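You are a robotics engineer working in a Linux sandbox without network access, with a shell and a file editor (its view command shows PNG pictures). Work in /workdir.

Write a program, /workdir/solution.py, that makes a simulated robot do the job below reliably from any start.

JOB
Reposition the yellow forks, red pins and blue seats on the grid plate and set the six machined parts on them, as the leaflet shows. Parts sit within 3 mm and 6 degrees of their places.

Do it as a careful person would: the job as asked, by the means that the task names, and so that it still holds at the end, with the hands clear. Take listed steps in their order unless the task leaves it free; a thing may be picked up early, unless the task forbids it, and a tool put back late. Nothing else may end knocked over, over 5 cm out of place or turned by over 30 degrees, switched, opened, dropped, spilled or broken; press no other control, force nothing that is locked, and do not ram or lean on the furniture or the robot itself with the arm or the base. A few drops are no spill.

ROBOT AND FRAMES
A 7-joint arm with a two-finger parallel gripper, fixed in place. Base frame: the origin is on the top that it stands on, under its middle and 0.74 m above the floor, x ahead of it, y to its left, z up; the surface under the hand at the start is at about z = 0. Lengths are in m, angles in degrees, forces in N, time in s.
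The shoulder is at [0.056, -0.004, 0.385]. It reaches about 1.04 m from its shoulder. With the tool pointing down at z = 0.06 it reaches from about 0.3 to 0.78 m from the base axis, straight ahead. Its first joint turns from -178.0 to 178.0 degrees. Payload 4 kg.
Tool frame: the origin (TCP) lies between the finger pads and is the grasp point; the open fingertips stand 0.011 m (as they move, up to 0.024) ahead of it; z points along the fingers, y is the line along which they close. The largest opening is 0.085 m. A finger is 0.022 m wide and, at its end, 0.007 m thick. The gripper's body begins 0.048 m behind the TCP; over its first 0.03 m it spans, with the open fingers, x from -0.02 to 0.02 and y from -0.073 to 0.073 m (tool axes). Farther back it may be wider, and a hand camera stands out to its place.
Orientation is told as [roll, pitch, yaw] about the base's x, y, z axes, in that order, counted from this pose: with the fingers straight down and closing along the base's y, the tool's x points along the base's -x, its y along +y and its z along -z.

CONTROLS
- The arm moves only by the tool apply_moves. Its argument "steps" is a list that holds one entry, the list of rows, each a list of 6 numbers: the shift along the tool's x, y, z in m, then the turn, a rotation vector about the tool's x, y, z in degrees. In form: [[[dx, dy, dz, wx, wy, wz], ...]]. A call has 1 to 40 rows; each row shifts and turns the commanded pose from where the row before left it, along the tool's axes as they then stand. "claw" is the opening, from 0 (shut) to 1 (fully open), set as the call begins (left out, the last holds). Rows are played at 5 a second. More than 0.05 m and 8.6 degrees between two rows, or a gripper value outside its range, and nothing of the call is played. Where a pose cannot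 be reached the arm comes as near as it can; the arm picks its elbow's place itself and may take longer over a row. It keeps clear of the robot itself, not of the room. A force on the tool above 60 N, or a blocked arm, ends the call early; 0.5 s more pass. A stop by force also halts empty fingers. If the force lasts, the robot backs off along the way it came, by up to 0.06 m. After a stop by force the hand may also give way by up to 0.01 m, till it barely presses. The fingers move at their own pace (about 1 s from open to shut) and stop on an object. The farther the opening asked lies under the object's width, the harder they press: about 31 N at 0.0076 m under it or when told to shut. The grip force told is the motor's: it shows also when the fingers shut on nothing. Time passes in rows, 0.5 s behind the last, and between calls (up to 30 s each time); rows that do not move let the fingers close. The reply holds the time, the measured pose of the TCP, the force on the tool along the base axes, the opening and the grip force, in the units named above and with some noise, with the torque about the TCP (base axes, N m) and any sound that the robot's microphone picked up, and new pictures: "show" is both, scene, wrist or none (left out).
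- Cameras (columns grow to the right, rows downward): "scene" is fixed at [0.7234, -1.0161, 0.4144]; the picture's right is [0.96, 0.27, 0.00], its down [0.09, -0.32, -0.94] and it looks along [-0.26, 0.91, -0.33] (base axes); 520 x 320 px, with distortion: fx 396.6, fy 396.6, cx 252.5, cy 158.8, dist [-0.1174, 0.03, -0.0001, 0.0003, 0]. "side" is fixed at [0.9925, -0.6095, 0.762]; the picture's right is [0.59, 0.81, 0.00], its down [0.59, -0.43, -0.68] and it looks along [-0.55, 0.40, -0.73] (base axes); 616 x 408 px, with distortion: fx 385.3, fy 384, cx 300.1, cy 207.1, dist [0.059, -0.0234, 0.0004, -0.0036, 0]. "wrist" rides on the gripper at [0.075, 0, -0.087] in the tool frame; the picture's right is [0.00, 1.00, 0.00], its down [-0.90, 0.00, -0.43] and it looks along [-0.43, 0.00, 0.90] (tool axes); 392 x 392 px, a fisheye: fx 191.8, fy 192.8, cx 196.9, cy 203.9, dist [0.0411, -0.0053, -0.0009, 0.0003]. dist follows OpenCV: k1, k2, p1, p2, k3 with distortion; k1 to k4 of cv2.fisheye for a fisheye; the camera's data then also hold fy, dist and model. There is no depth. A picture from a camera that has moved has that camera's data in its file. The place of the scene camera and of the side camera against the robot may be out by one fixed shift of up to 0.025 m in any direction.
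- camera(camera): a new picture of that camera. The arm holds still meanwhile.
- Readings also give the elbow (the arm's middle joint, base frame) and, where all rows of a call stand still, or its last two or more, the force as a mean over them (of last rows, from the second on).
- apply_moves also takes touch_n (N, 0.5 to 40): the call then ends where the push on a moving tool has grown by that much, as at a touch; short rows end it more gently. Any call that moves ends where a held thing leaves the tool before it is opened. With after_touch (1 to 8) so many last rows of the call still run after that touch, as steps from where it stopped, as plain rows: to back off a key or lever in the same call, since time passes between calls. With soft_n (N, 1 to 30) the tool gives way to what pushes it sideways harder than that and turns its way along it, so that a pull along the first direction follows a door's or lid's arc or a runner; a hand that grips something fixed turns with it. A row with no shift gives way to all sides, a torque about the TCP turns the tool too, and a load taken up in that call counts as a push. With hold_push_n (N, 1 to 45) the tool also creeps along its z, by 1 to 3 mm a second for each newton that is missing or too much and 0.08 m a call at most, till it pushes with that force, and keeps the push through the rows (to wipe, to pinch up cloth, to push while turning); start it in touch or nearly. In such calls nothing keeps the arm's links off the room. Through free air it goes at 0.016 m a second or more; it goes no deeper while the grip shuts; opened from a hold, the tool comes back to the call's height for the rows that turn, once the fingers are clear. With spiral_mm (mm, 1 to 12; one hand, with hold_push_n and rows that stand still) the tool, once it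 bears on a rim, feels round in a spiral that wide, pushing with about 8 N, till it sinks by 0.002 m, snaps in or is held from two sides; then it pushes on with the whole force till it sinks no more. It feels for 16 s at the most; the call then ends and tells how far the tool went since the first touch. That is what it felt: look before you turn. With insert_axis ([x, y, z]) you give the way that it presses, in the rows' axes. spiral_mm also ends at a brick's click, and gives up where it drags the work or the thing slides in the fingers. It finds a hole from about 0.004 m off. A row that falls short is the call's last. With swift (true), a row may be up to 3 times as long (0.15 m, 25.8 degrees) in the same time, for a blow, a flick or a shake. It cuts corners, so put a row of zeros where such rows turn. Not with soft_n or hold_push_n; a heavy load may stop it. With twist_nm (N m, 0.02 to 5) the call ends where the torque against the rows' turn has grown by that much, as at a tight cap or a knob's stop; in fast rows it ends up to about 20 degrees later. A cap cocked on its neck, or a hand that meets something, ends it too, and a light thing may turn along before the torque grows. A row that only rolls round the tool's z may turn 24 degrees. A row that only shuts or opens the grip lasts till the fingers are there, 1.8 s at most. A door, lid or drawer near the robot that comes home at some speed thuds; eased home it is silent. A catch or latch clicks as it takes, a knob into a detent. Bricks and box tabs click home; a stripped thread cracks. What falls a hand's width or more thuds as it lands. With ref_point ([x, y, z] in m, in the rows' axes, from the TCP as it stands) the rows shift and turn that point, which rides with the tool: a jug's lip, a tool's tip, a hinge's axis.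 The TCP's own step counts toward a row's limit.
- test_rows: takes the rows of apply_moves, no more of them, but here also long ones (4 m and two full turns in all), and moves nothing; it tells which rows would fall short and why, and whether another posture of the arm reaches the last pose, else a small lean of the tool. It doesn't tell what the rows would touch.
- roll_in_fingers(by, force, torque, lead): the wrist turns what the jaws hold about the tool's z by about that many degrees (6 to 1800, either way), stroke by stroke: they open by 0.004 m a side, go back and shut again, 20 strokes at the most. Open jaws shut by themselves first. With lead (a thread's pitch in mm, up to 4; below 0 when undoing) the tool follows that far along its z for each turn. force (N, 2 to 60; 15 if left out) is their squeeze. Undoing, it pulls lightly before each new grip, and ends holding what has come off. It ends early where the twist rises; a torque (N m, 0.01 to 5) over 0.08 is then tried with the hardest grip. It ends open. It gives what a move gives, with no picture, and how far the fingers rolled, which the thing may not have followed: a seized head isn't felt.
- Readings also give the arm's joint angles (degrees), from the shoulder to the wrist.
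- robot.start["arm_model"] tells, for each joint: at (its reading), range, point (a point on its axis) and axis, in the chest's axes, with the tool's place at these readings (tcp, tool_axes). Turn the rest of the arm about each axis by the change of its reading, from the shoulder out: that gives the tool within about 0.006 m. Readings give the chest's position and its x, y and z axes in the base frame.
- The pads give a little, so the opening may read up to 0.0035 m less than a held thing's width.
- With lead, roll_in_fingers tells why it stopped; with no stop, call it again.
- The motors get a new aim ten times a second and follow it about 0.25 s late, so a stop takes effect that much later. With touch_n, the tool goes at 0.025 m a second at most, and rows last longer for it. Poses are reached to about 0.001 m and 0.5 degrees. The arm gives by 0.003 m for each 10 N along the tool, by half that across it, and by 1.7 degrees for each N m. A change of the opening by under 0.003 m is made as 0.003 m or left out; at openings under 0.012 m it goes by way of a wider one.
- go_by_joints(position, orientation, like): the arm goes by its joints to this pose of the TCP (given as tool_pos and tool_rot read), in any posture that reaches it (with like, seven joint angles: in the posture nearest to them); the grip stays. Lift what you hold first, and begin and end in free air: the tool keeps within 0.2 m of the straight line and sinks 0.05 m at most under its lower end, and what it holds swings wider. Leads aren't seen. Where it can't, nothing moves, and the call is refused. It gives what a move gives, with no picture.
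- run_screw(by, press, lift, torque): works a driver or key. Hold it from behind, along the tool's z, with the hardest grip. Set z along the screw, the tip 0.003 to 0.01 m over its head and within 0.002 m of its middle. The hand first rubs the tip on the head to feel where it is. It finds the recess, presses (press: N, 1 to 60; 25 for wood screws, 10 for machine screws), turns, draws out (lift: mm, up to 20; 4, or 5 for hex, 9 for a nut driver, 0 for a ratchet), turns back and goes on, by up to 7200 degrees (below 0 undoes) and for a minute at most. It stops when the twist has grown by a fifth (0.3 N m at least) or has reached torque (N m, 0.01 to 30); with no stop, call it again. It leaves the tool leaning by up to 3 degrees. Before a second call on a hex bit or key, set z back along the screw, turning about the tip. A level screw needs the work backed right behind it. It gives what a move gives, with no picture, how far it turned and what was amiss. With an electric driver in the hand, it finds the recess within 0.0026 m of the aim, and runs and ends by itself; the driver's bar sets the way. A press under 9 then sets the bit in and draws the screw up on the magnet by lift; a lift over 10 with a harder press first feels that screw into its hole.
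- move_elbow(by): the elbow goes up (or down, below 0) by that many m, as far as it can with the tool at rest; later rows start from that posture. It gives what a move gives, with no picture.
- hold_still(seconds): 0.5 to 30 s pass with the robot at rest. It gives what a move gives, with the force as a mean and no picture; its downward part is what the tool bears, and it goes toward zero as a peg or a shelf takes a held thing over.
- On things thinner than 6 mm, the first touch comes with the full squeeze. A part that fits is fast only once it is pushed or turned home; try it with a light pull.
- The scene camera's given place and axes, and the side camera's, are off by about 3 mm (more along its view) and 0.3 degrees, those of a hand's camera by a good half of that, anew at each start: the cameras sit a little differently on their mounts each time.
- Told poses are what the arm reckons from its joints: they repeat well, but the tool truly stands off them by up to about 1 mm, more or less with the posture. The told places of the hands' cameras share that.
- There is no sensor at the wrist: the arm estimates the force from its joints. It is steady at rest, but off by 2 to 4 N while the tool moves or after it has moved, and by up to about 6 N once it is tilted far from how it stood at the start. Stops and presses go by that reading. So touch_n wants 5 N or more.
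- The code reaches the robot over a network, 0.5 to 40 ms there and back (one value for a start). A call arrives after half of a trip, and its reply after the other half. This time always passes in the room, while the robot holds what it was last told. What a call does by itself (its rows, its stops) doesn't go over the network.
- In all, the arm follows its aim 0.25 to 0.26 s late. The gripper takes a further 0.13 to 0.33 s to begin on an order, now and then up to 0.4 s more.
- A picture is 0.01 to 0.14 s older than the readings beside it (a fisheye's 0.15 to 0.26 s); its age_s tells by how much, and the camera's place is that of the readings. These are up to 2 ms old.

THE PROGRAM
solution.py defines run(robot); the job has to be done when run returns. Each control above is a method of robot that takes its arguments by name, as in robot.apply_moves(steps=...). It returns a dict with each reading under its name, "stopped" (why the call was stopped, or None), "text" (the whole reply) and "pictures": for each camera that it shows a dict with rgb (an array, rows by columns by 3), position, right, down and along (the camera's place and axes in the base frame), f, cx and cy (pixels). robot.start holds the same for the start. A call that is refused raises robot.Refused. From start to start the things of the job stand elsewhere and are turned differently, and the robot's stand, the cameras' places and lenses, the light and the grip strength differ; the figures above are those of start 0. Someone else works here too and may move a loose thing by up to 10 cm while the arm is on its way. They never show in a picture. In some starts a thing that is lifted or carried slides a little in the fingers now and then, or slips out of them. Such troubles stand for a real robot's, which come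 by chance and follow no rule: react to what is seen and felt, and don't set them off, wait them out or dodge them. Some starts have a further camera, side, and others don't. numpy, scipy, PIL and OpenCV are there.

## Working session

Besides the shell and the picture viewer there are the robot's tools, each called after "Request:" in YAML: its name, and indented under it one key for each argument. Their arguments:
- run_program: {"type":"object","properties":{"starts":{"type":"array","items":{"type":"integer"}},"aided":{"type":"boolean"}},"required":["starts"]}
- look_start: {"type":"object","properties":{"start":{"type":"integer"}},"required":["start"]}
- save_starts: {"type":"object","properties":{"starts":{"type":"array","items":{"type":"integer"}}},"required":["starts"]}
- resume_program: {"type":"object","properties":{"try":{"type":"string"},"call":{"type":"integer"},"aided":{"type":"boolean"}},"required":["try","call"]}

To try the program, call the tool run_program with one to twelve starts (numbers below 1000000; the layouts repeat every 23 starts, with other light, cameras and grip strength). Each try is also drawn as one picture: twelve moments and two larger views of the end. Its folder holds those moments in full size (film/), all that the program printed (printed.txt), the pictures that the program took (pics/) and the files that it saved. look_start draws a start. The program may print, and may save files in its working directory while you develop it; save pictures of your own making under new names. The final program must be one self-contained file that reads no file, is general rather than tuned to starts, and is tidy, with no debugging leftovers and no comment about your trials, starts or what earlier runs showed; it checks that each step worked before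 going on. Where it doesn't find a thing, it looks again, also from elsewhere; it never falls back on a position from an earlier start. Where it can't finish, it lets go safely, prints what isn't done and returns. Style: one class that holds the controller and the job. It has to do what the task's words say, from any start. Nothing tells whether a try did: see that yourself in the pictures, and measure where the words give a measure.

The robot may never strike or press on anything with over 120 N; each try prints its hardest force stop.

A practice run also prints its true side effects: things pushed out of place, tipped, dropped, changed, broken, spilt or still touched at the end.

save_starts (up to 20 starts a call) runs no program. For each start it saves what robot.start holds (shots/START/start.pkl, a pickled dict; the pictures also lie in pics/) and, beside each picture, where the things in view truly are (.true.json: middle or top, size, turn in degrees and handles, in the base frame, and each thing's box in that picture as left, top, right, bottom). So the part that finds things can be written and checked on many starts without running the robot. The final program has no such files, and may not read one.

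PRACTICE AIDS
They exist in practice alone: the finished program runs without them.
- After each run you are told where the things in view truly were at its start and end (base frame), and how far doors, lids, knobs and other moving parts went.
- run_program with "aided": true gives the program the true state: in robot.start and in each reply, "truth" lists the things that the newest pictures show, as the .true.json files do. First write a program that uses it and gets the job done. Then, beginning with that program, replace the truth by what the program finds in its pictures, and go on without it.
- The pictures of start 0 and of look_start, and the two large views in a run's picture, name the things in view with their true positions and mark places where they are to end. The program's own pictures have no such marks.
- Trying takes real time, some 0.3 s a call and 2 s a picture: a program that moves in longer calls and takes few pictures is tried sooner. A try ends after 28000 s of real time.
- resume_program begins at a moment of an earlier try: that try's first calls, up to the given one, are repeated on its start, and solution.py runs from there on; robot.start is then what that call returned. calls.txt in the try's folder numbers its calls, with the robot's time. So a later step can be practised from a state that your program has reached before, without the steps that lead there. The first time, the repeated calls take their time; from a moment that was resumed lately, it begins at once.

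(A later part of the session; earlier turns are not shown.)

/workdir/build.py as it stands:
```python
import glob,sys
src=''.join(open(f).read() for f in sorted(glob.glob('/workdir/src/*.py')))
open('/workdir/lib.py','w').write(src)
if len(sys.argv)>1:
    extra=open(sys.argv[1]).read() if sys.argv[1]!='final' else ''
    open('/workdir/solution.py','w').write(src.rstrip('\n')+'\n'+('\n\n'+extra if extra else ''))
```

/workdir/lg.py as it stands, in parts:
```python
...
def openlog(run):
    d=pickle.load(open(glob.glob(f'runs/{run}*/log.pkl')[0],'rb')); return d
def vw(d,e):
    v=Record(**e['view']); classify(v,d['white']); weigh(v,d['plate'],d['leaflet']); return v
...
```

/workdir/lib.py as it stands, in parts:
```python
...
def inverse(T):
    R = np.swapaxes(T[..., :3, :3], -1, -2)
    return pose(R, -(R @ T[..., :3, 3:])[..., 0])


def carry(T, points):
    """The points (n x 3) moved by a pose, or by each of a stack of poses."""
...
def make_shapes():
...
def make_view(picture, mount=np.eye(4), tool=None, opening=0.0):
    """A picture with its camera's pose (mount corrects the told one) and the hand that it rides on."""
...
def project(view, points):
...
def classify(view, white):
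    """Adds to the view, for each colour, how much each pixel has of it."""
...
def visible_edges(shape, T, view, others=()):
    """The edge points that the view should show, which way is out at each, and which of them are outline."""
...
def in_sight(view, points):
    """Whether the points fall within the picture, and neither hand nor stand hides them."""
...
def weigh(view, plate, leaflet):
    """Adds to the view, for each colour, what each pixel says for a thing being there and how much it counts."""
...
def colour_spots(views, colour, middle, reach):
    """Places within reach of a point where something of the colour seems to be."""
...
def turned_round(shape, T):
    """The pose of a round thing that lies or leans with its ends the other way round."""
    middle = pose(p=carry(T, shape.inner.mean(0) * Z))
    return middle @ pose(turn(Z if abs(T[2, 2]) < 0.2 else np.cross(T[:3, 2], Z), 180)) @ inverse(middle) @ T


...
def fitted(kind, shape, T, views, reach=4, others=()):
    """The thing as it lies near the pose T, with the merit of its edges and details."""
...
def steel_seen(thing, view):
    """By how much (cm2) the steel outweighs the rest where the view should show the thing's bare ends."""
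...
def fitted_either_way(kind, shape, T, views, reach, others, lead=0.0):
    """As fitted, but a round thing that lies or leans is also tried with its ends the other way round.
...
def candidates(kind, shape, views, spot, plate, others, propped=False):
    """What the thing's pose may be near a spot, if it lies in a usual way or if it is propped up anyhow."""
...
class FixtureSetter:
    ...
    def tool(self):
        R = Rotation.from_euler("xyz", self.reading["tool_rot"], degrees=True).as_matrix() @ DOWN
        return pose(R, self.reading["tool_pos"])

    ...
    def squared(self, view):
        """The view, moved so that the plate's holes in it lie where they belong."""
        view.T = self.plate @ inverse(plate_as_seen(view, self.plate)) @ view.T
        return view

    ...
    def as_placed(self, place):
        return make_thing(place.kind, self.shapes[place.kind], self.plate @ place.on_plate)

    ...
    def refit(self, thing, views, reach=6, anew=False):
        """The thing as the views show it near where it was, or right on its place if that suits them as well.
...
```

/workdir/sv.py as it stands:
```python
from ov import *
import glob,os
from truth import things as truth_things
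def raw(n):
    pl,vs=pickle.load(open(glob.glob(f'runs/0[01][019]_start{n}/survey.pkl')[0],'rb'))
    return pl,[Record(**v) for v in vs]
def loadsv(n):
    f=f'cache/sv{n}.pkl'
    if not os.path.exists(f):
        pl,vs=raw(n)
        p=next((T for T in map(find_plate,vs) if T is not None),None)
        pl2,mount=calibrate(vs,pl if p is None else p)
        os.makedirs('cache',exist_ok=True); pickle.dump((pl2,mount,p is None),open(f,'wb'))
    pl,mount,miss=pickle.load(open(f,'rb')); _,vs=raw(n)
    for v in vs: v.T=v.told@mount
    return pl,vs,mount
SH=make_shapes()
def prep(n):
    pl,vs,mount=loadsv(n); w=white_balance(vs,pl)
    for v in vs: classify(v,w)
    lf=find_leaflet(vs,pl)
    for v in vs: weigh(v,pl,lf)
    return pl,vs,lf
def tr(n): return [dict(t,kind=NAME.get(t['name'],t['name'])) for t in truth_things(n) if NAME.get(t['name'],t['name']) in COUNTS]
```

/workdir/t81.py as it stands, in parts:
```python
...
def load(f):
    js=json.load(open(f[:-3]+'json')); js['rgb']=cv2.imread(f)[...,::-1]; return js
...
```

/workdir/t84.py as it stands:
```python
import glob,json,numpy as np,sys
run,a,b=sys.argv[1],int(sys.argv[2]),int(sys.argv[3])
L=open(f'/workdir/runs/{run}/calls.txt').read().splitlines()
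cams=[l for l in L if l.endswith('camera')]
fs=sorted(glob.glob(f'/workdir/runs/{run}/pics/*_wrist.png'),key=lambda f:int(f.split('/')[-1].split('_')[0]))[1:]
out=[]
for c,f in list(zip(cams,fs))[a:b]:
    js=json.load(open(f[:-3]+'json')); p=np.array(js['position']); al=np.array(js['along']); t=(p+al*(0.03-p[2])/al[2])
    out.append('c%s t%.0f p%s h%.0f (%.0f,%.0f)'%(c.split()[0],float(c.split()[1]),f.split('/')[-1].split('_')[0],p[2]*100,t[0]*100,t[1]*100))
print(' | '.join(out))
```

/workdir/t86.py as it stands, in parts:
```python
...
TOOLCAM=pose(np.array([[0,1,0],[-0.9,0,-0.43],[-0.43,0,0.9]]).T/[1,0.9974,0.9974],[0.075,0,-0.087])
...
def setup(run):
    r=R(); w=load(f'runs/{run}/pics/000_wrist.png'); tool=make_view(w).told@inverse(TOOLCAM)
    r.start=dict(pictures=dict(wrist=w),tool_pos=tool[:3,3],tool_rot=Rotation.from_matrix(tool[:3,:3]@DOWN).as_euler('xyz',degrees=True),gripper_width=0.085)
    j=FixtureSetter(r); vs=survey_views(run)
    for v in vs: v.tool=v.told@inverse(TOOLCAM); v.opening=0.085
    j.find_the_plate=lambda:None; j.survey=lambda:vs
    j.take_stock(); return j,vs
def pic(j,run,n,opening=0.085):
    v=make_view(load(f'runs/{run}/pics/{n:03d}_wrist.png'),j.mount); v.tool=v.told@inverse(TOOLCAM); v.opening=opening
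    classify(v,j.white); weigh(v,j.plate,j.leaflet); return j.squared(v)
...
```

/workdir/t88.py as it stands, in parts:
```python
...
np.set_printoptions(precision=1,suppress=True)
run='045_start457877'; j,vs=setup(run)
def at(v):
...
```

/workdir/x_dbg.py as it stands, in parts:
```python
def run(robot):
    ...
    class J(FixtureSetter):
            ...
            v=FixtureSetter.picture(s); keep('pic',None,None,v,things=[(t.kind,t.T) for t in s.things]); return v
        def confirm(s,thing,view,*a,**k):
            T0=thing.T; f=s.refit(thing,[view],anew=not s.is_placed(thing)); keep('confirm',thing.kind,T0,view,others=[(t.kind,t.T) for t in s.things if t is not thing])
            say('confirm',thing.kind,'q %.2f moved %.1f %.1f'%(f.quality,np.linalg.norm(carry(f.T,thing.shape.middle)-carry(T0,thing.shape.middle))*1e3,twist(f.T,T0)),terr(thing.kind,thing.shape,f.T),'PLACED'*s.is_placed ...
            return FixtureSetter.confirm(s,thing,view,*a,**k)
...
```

View /workdir/v/a.png

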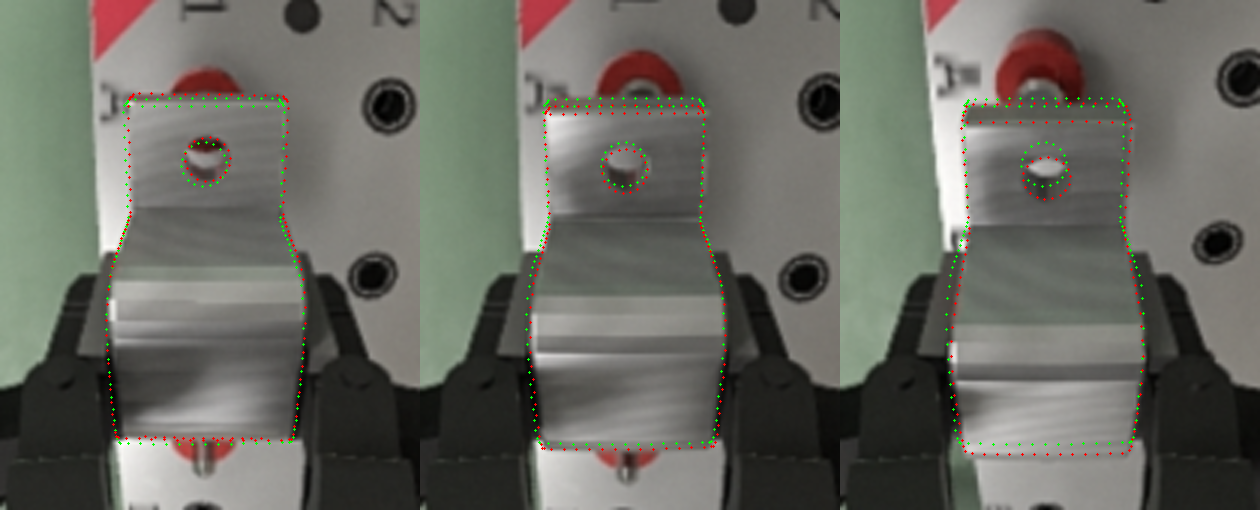

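```bash
cd /workdir && export OMP_NUM_THREADS=1 OPENBLAS_NUM_THREADS=1 && python3 t84.py 045_start457877 7 26; cat > t89.py <<'E'
from t86 import *
np.set_printoptions(precision=1,suppress=True)
run='045_start457877'; j,vs=setup(run)
pins=[j.as_placed(p) for p in j.places if p.kind=='pin']
fs=sorted(int(f.split('/')[-1].split('_')[0]) for f in glob.glob(f'runs/{run}/pics/*_wrist.png'))
rows=[]
for t in pins[:2]:
    ims=[]
    for n in [n for n in fs if 80<n<330]:
        v=pic(j,run,n,0.04); c=carry(t.T,[0,0,0.025]); d=np.linalg.norm(v.T[:3,3]-c)
        if d<0.24 and in_sight(v,c[None])[0] and not 250<n<320:
            p=project(v,c); r=0.035/d*192; M=np.array([[70/r,0,70-p[0]*70/r],[0,70/r,70-p[1]*70/r]])
            im=cv2.warpAffine(np.ascontiguousarray(v.rgb[...,::-1]),M,(140,140),flags=cv2.INTER_CUBIC); cv2.putText(im,str(n),(2,12),0,0.45,(0,255,255),1); ims.append(im)
    ims=ims[-9:]; rows.append(np.hstack(ims+[0*ims[0]]*(9-len(ims))))
f=cv2.imread(sorted(glob.glob(f'runs/{run}/film/*'))[3]); f=cv2.resize(f[220:310,240:400],None,fx=3,fy=3,interpolation=cv2.INTER_CUBIC)
rows.append(np.hstack([f,np.zeros((270,1260-480,3),np.uint8)]))
cv2.imwrite('v/a.png',np.vstack(rows))
E
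rm -f v/a.png; python3 t89.py
```

```text
c28 t87 p036 h17 (35,12) | c36 t102 p047 h15 (66,6) | c43 t112 p055 h17 (65,5) | c45 t117 p058 h18 (33,19) | c53 t130 p068 h16 (57,4) | c59 t138 p075 h18 (57,4) | c63 t145 p079 h15 (25,-10) | c67 t154 p084 h17 (30,-7) | c79 t180 p098 h17 (53,40) | c81 t185 p101 h13 (54,37) | c89 t201 p110 h17 (74,22) | c95 t209 p117 h16 (68,20) | c100 t222 p123 h14 (36,-2) | c108 t233 p132 h13 (63,20) | c114 t241 p138 h15 (62,20) | c118 t249 p143 h18 (34,27) | c126 t265 p152 h16 (55,19) | c132 t273 p158 h19 (56,20) | c134 t277 p160 h19 (50,9)
```

View /workdir/v/a.png

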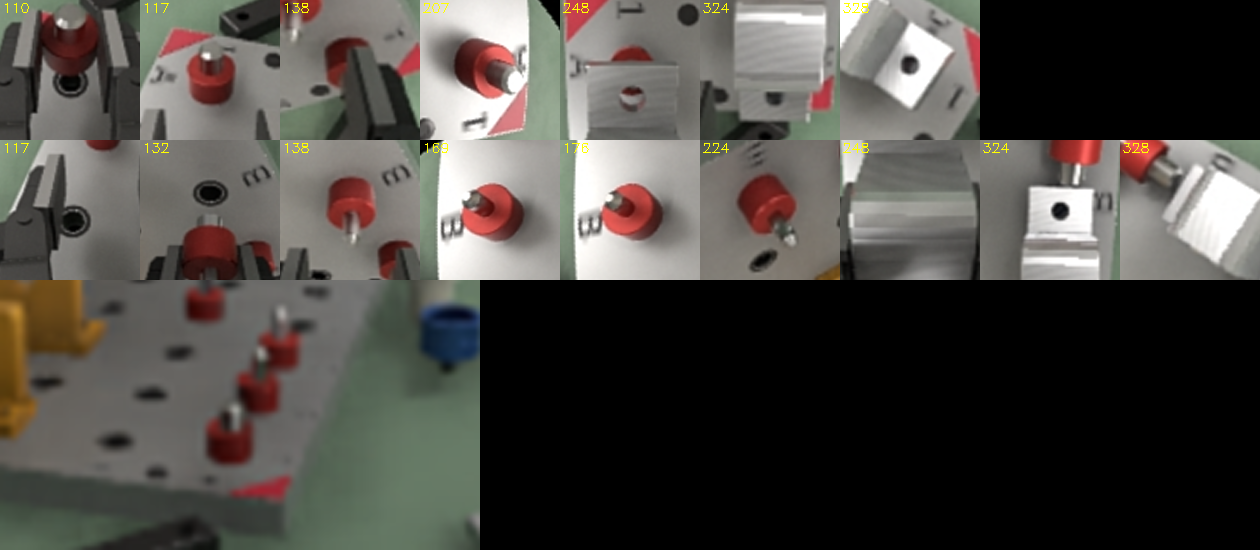

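```bash
cd /workdir && export OMP_NUM_THREADS=1 OPENBLAS_NUM_THREADS=1; grep -n "def make_pin\|\"pin\"" src/b_shapes.py src/h_plan.py | head; sed -n '/^def make_shape(/,/^def make_shapes/p' src/b_shapes.py; sed -n '/^def make_shapes/,$p' src/b_shapes.py | grep -n -i -A4 "pin" | head -30; cat > t90.py <<'E'
from t86 import *
np.set_printoptions(precision=1,suppress=True)
run='045_start457877'; j,vs=setup(run)
t=min([t for t in j.things if t.kind=='pin'],key=lambda t:np.linalg.norm(t.T[:2,3]-[0.299,-0.073]))
print('survey',t.T[:3,3]*1e3,t.T[:3,2],t.lead)
ims=[]
def crop(v,Ts,n):
    c=carry(Ts[0],t.shape.middle); d=np.linalg.norm(v.T[:3,3]-c)
    p=project(v,c); r=0.035/d*192; M=np.array([[140/r,0,140-p[0]*140/r],[0,140/r,140-p[1]*140/r]])
    im=cv2.warpAffine(np.ascontiguousarray(v.rgb[...,::-1]),M,(280,280),flags=cv2.INTER_CUBIC); cv2.putText(im,str(n),(2,12),0,0.45,(0,255,255),1)
    for T,col in zip(Ts,((0,255,0),(255,255,0))):
        keep=visible_edges(t.shape,T,v)[0]
        for q in project(v,carry(T,t.shape.edges[keep,0])): cv2.circle(im,tuple(np.round(M@[*q,1]).astype(int)),1,col,-1)
    ims.append(im)
for n in (79,84,98,101):
    v=pic(j,run,n,0.05)
    if n==98:
        spot=colour_spots([v],'red',np.array([0.54,0.37,0]),0.04)[0]; t=max(candidates('pin',t.shape,[v],spot,j.plate,[]),key=lambda f:f.merit); t.lead=0
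    a=fitted('pin',t.shape,t.T,[v],6); b=fitted('pin',t.shape,turned_round(t.shape,a.T),[v],6)
    print(n,'axis',a.T[:3,2],'q %.2f %.2f merit %.2f %.2f steel %.2f %.2f'%(a.quality,b.quality,a.merit,b.merit,steel_seen(a,v),steel_seen(b,v)),end=' ')
    f=j.refit(t,[v],anew=True); t.T,t.lead=f.T,f.lead; print('->',f.T[:3,2],'%.2f'%f.lead); crop(v,[a.T,b.T],n)
cv2.imwrite('v/a.png',np.hstack(ims))
E
rm -f v/a.png; python3 t90.py
```

```text
src/b_shapes.py:112:        "pin": make_shape([prism(disc(11.85), "z", 13, 28.2, "red"), prism(disc(4.9, sides=16), "z", 0.3, 13, "metal"),
src/h_plan.py:9:         "pin": [(Y, 23.7, (0, 0, 20.6), Z, 7.4, 0, 0)] + [(s * Z, 46.5, (0, 0, 23.5), X, 2, 2, 3) for s in (1, -1)],
src/h_plan.py:217:         [("pin", hole, 0, -13, 13) for hole in ("A1", "B1", "C1", "D2")],
def make_shape(parts, bores=()):
    """Everything that is needed to see, grip and avoid a thing.

    bores are the mouths of its holes: middle (mm), outward normal, radius (mm).
    """
    edges, colours = [], []
    for part in parts:
        e = prism_edges(part)
        outside = e[:, 0] + unit(e[:, 2] + e[:, 3]) * 0.4 * MM
        free = np.ones(len(e), bool)
        for other in parts:
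            if other is not part:
                free &= prism_distance(other, outside) > 0.45 * MM
        edges.append(e[free])
        colours += [part.colour] * free.sum()
    for middle, normal, radius in bores:
        ring = turn(normal, np.arange(0, 360, 20)) @ unit(np.cross(normal, [1, 1, 1]))
        edges.append(np.stack([(middle + ring * radius) * MM, np.cross(normal, ring), -ring, ring * 0 + normal], 1))
        colours += ["bore"] * len(ring)
    edges = np.concatenate(edges)
    low = np.round(edges[:, 0].min(0), 3) - 3 * MM
    high = edges[:, 0].max(0) + 3.5 * MM
    cells = np.stack(np.meshgrid(*[np.arange(a, b, MM) for a, b in zip(low, high)], indexing="ij"), -1)
    each = np.stack([prism_distance(part, cells) for part in parts])
    field = each.min(0)
    skin = (field < 0) & (field > -1.2 * MM)
    main = parts[0].colour
    core = each[[part.colour == main for part in parts]].min(0)
    inner = cells[(core < -1.5 * MM) & (core > -3 * MM)]
    return Record(edges=edges, colours=np.array(colours), colour=main, low=low, field=field,
                  middle=(edges[:, 0].min(0) + edges[:, 0].max(0)) / 2,
                  sharp=np.sum(edges[:, 2] * edges[:, 3], 1) < 0.7,
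                  skin=spread(np.r_[edges[:, 0], cells[skin]], 260), inner=spread(inner, 48),
                  bare=cells[skin & (core > 0.5 * MM)], solid=cells[skin])


def spread(points, count):
    """Some of the points, as far apart from each other as can be."""
    chosen, gaps = [], np.linalg.norm(points - points.mean(0), axis=1)
    for k in range(count):
        chosen.append(points[np.argmax(gaps)])
        new = np.linalg.norm(points - chosen[-1], axis=1)
        gaps = np.minimum(gaps, new) if k else new
    return np.array(chosen)


def depth_in(shape, points):
    """How deep the points (in the thing's frame) lie inside it; below 0 outside."""
    index = np.clip(np.round((points - shape.low) / MM).astype(int), 0, np.array(shape.field.shape) - 1)
    return -shape.field[index[..., 0], index[..., 1], index[..., 2]]


def make_shapes():
11:        "pin": make_shape([prism(disc(11.85), "z", 13, 28.2, "red"), prism(disc(4.9, sides=16), "z", 0.3, 13, "metal"),
12-                           prism(disc(3.8, sides=16), "z", 28.2, 43, "metal"),
13-                           prism(disc(2, sides=8), "z", 43, 46.5, "metal")]),
14-        "seat": make_shape([prism(disc(18.9), "z", 12.7, 35.4, "blue"),
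15-                            prism(disc(5.1, sides=16), "z", 0.3, 12.7, "metal")],
survey [295.2 -49.7  11.8] [ 0.1 -1.   0. ] 0.1199728687814958
79 axis [ 0.1 -1.  -0. ] q 0.65 0.44 merit 0.81 0.58 steel 1.25 1.04 -> [ 0.1 -1.  -0. ] 0.50
84 axis [ 0.1 -1.   0. ] q 0.59 0.50 merit 0.73 0.60 steel 0.95 0.60 -> [ 0.1 -1.   0. ] 0.87
98 axis [-0.7  0.7  0. ] q 0.63 0.55 merit 0.78 0.68 steel 1.16 0.74 -> [-0.7  0.7  0. ] 0.39
101 axis [-0.7  0.7 -0. ] q 0.67 0.60 merit 0.80 0.68 steel 0.50 0.26 -> [-0.7  0.7 -0. ] 0.67
```

View /workdir/v/a.png

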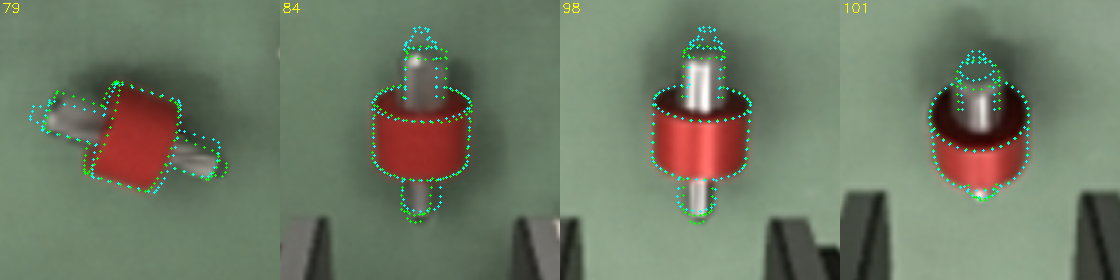

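```bash
cd /workdir && export OMP_NUM_THREADS=1 OPENBLAS_NUM_THREADS=1 && grep -n "ROOM_TO_OPEN\|BACK_OFF" src/h_plan.py | head -5; cat > t91.py <<'E'
from t86 import *
np.set_printoptions(precision=2,suppress=True)
run='045_start457877'; j,vs=setup(run)
def raw(n,w):
    v=make_view(load(f'runs/{run}/pics/{n:03d}_wrist.png'),j.mount); v.tool=v.told@inverse(TOOLCAM); v.opening=w
    classify(v,j.white); weigh(v,j.plate,j.leaflet); return v
t0=min([t for t in j.things if t.kind=='pin'],key=lambda t:np.linalg.norm(t.T[:2,3]-[0.299,-0.073]))
for n in (79,84,98,101,110): 
    T=raw(n,0.04).tool; print(n,T[:3,3],'z',T[:3,2],'x',T[:3,0])
T0,l0=t0.T,t0.lead
for flip in (0,1):
  for w in (0.03,0.045):
    t=t0; t.T,t.lead=(turned_round(t.shape,T0) if flip else T0),l0; out=[]
    for n in (79,84,98,101):
        v=raw(n,w)
        if n==98:
            pick=raw(84,w).tool; t.T=v.tool@inverse(pick)@t.T; v=j.squared(v)
        f=j.refit(t,[v],anew=True); t.T,t.lead=f.T,f.lead
        out.append('%d %s q%.2f lead %.2f'%(n,f.T[:2,2],f.quality,f.lead))
    print(flip,w,' | '.join(out))
E
python3 t91.py
```

```text
18:BACK_OFF, DRAG, REGRIP_COST = 55 * MM, 36 * MM, 3.0
19:ROOM_TO_OPEN, LEAST_ROOM = 10 * MM, 4.5 * MM
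48:        sound[sound] = touch(shape, hold[sound], swept_hand(min(width + ROOM_TO_OPEN, MAX_OPENING))) < -2 * MM
101:    styles = [(0, ROOM_TO_OPEN, 0)] + [(0, LEAST_ROOM, 2.5)] * (hand is not None)
104:        styles += [(skew, ROOM_TO_OPEN + abs(skew) * 0.8 * MM, abs(skew) / 8) for skew in (-12, 12, -24, 24)]
79 [ 0.29 -0.08  0.11] z [-0.38 -0.22 -0.9 ] x [ 0.78  0.45 -0.44]
84 [ 0.32 -0.07  0.08] z [-0.26 -0.03 -0.97] x [-0.13  0.99 -0.  ]
98 [0.52 0.4  0.09] z [ 0.01  0.   -1.  ] x [ 0.71 -0.71  0.  ]
101 [0.54 0.37 0.08] z [-0.26  0.28 -0.93] x [ 0.63 -0.68 -0.38]
110 [0.66 0.2  0.07] z [ 0.89  0.24 -0.38] x [0.37 0.1  0.93]
0 0.03 79 [ 0.12 -0.99] q0.65 lead 0.50 | 84 [ 0.06 -1.  ] q0.60 lead 0.77 | 98 [-0.7   0.72] q0.64 lead 0.33 | 101 [-0.7   0.71] q0.67 lead 0.59
0 0.045 79 [ 0.12 -0.99] q0.65 lead 0.50 | 84 [ 0.06 -1.  ] q0.60 lead 0.77 | 98 [-0.7   0.72] q0.64 lead 0.33 | 101 [-0.7   0.71] q0.67 lead 0.59
1 0.03 79 [ 0.12 -0.99] q0.63 lead 0.23 | 84 [ 0.06 -1.  ] q0.60 lead 0.50 | 98 [-0.69  0.72] q0.63 lead 0.35 | 101 [-0.7   0.71] q0.67 lead 0.62
1 0.045 79 [ 0.12 -0.99] q0.63 lead 0.23 | 84 [ 0.06 -1.  ] q0.60 lead 0.50 | 98 [-0.69  0.72] q0.63 lead 0.35 | 101 [-0.7   0.71] q0.67 lead 0.62
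```

```bash
cd /workdir && sed -e 's/ONLY=0/ONLY=2/' -e "s/def confirm(s,thing,view,\*a,\*\*k):/def confirm(s,thing,view,*a,**k):\n            say('before',thing.kind,thing.T[:3,3]*1e3,thing.T[:3,2],'lead %.2f'%thing.lead)/" x_dbg.py > x_part.py && python3 build.py x_part.py
```

```text
(no output)
```

Request:
run_program:
  starts: [457877]

```text
start 457877: the program ran to its end; ended at 307 s after 151 calls; force stops 0; side effects: none; picture: runs/046_start457877/film.png
truly, at the start (base frame, m): yellow fork middle [0.35, 0.201, 0.045], turned 180.0 degrees; yellow fork middle [0.35, 0.141, 0.045], turned 180.0 degrees; red locating pin middle [0.36, -0.023, 0.024], turned 123.0 degrees; red locating pin middle [0.5, 0.085, 0.031], turned 180.0 degrees; red locating pin middle [0.337, 0.265, 0.024], turned -61.0 degrees; red locating pin middle [0.299, -0.073, 0.012], turned -173.0 degrees; blue seat middle [0.741, 0.071, 0.018], turned 22.0 degrees; blue seat middle [0.588, 0.279, 0.019], turned 180.0 degrees; blue seat middle [0.499, 0.296, 0.018], turned 15.0 degrees; brass shaft middle [0.823, 0.051, 0.012], turned 95.0 degrees; pillow block middle [0.722, 0.357, 0.022], turned 29.0 degrees; black tie bar middle [0.779, 0.172, 0.008], turned -42.0 degrees; brass bush middle [0.421, 0.364, 0.02], turned 42.0 degrees; steel bush middle [0.231, 0.19, 0.02], turned -102.0 degrees; nylon bush middle [0.42, 0.275, 0.02], turned -66.0 degrees
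truly, at the end (base frame, m): yellow fork middle [0.564, 0.055, 0.045], turned -90.0 degrees; yellow fork middle [0.676, 0.055, 0.045], turned 90.0 degrees; red locating pin middle [0.62, 0.205, 0.031], turned 17.0 degrees; red locating pin middle [0.5, 0.145, 0.031], turned 16.0 degrees; red locating pin middle [0.56, 0.205, 0.031], turned 16.0 degrees; red locating pin middle [0.68, 0.205, 0.031], turned -33.0 degrees; blue seat middle [0.741, 0.071, 0.018], turned 22.0 degrees; blue seat middle [0.588, 0.279, 0.019], turned 180.0 degrees; blue seat middle [0.499, 0.296, 0.018], turned 15.0 degrees; brass shaft middle [0.823, 0.051, 0.012], turned 95.0 degrees; pillow block middle [0.722, 0.357, 0.022], turned 29.0 degrees; black tie bar middle [0.779, 0.172, 0.008], turned -42.0 degrees; brass bush middle [0.421, 0.364, 0.02], turned 42.0 degrees; steel bush middle [0.231, 0.19, 0.02], turned -102.0 degrees; nylon bush middle [0.42, 0.275, 0.02], turned -66.0 degrees; leaflet middle [0.547, -0.177, 0.133], turned -177.0 degrees
Not done: seat at E4, seat at F3, seat at G4, pillow block at A1-B1, tie bar at C1-D2, shaft at A3-C4, brass bush at E4, steel bush at F3, nylon bush at G4.
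```

```bash
cd /workdir && cp cache/solution_045.py solution.py; sed -n 12,45p runs/046_start457877/dbg.txt | cut -c1-160
```

```text
[54 t116] push True 3.8s [-0.1 -0.7 -0.3] F [-0.6 -3.2  6.6]
[58 t120] before fork [560.   53.5   6.9] [ 0. -0.  1.] lead 1.00
[58 t120] confirm fork q 0.89 moved 1.5 0.5  PLACED 
[62 t127] before pin [295.9 -49.6  11.8] [ 0.1 -1.   0. ] lead 0.08
[62 t127] confirm pin q 0.65 moved 1.3 3.5   lead 0.50
[66 t136] before pin [294.9 -51.   11.8] [ 0.1 -1.   0. ] lead 0.50
[66 t136] confirm pin q 0.57 moved 1.0 3.8   lead 0.77
[66 t136] PICK pin [297.3 -50.3  11.8] tilt 15 w 24 open 33 -> bench tilt 0
[77 t162] lowered [524.3 399.7  31.6] [-0.2 -0.   0.3]
[78 t162] before pin [540.1 383.   12.3] [-0.7  0.7 -0. ] lead 0.77
[78 t162] confirm pin q 0.58 moved 11.7 178.8   lead 0.53
[80 t166] before pin [503.3 405.5  11.8] [ 0.7 -0.7 -0. ] lead 0.53
[80 t166] confirm pin q 0.69 moved 6.1 179.5   lead 0.30
[84 t177] before pin [531.4 376.2  11.8] [-0.7  0.7 -0. ] lead 0.30
[84 t177] confirm pin q 0.74 moved 1.8 2.2   lead 0.60
[84 t177] PICK pin [533.6 375.9  11.8] tilt 22 w 24 open 33 -> ['A1'] tilt 68
[92 t194] grasp w 24.1 [-1.4  0.1  0.1] [-0.  -0.  -0.1] 
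[94 t198] push True 4.0s [-0.3 -0.6 -1.1] F [ 0.1 -4.4  6.2]
[98 t202] before pin [679.1 203.6   6.1] [-0.  0.  1.] lead 0.60
[98 t202] confirm pin q 0.74 moved 1.2 0.4  PLACED 
[102 t213] before pin [359.7 -22.9  -0.3] [ 0. -0.  1.] lead 1.00
[102 t213] confirm pin q 0.75 moved 0.2 0.0   
[102 t213] PICK pin [359.7 -22.7  -0.3] tilt 7 w 24 open 33 -> ['B1'] tilt 8
[110 t236] grasp w 23.5 [-0.1  0.6  0. ] [ 0.2 -0.1  0. ] 
[112 t240] push True 4.0s [ 0.3  0.  -0.3] F [ 0.4 -0.1  6.6]
[116 t244] before pin [620.7 204.8   6.5] [-0. -0.  1.] lead 1.00
[116 t244] confirm pin q 0.77 moved 1.5 0.1  PLACED 
[120 t255] before pin [335.9 265.1  -0.3] [0. 0. 1.] lead 1.00
[120 t255] confirm pin q 0.73 moved 1.4 1.1   
[120 t255] PICK pin [337.1 264.3  -0.3] tilt 8 w 24 open 33 -> ['C1'] tilt 8
[128 t269] grasp w 23.5 [-0.1  0.8  0.2] [ 0.2 -0.  -0. ] 
[130 t272] push True 3.5s [0.7 0.8 0.4] F [-2.2 -1.5  9.4]
[134 t276] before pin [560.9 205.4   7.3] [ 0. -0.  1.] lead 1.00
[134 t276] confirm pin q 0.65 moved 1.9 0.3  PLACED 
```

```bash
cd /workdir && export OMP_NUM_THREADS=1 OPENBLAS_NUM_THREADS=1; cat lg.py | head -30; cat > t92.py <<'E'
from lg import *
import lib
np.set_printoptions(precision=2,suppress=True)
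d=openlog('046_start457877'); sh=make_shapes()['pin']
e=[e for e in d['log'] if e['tag']=='confirm' and e['n']==78][0]; v=vw(d,e)
of=lib.fitted
ims=[]
def spy(kind,shape,T,views,*a,**k):
    f=of(kind,shape,T,views,*a,**k); print('   fitted from',carry(T,[0,0,0.0206])*1e3,T[:3,2],'->',carry(f.T,[0,0,0.0206])*1e3,f.T[:3,2],'q %.2f m %.2f steel %.2f'%(f.quality,f.merit,steel_seen(f,v)))
    c=np.array([0.518,0.39,0.012]); p=project(v,c); r=0.04/np.linalg.norm(v.T[:3,3]-c)*192; M=np.array([[105/r,0,105-p[0]*105/r],[0,105/r,105-p[1]*105/r]])
    im=cv2.warpAffine(np.ascontiguousarray(v.rgb[...,::-1]),M,(210,210),flags=cv2.INTER_CUBIC)
    for q in project(v,carry(f.T,shape.edges[visible_edges(shape,f.T,v)[0],0])): cv2.circle(im,tuple(np.round(M@[*q,1]).astype(int)),1,(0,255,0),-1)
    ims.append(im); return f
lib.fitted=spy
b=lib.fitted_either_way('pin',sh,e['T'],[v],6,[],0.77); print('best',b.T[:3,2],b.merit,b.lead)
for f in lib.candidates('pin',sh,[v],carry(e['T'],sh.middle)*[1,1,0],d['plate'],[]): print('rival',f.T[:3,2],f.merit,f.lead)
cv2.imwrite('v/a.png',np.hstack(ims[:6]))
E
rm -f v/a.png; python3 t92.py
```

```text
from sv import *
def openlog(run):
    d=pickle.load(open(glob.glob(f'runs/{run}*/log.pkl')[0],'rb')); return d
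def vw(d,e):
    v=Record(**e['view']); classify(v,d['white']); weigh(v,d['plate'],d['leaflet']); return v
def show(run,ns,N=300,c=4,fit=True):
    d=openlog(run); ims=[]
    for e in d['log']:
        if e['n'] in ns and e['tag']!='pic':
            v=vw(d,e); T=e['T']; q=0
            if fit and e['tag']=='confirm':
                f=fitted(e['kind'],SH[e['kind']],T,[v],6,[(SH[k],t) for k,t in e['others'] if np.linalg.norm((t-T)[:3,3])<0.12]); T,q=f.T,f.quality
            if fit and e['tag']=='grasp': T,q=fit_pose(SH[e['kind']],T,[v],(4,0.5,4,1.2,6,1.2),v.tool[:3,:3],6)
            ims.append(overlay(SH[e['kind']],T,v,N,txt='%d %s %.2f'%(e['n'],e['tag'],q)))
    sheet(ims,c)
if __name__=='__main__':
    import sys; show(sys.argv[1],list(map(int,sys.argv[2:])),400,3)
   fitted from [525.55 397.6   12.25] [-0.71  0.71 -0.  ] -> [521.56 393.94  11.85] [-0.83  0.56 -0.  ] q 0.19 m 0.27 steel -0.37
   fitted from [521.73 393.82  11.85] [ 0.83 -0.56 -0.  ] -> [517.55 390.66  11.85] [ 0.69 -0.72 -0.  ] q 0.58 m 0.74 steel 0.84
best [ 0.69 -0.72 -0.  ] 0.73508835 0.5363192085553397
   fitted from [515.14 394.98  11.85] [ 0.87 -0.5   0.  ] -> [517.57 390.64  11.85] [ 0.69 -0.72  0.  ] q 0.57 m 0.71 steel 0.83
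   fitted from [517.43 390.79  11.85] [-0.69  0.72  0.  ] -> [517.68 390.63  11.85] [-0.68  0.73 -0.  ] q 0.58 m 0.73 steel 1.00
   fitted from [517.57 390.58  20.3 ] [0. 0. 1.] -> [522.01 386.76  20.3 ] [ 0. -0.  1.] q 0.44 m 0.24 steel -1.23
rival [-0.68  0.73 -0.  ] 0.7292796 0.12043252262124358
rival [ 0. -0.  1.] 0.24194774 1.0
```

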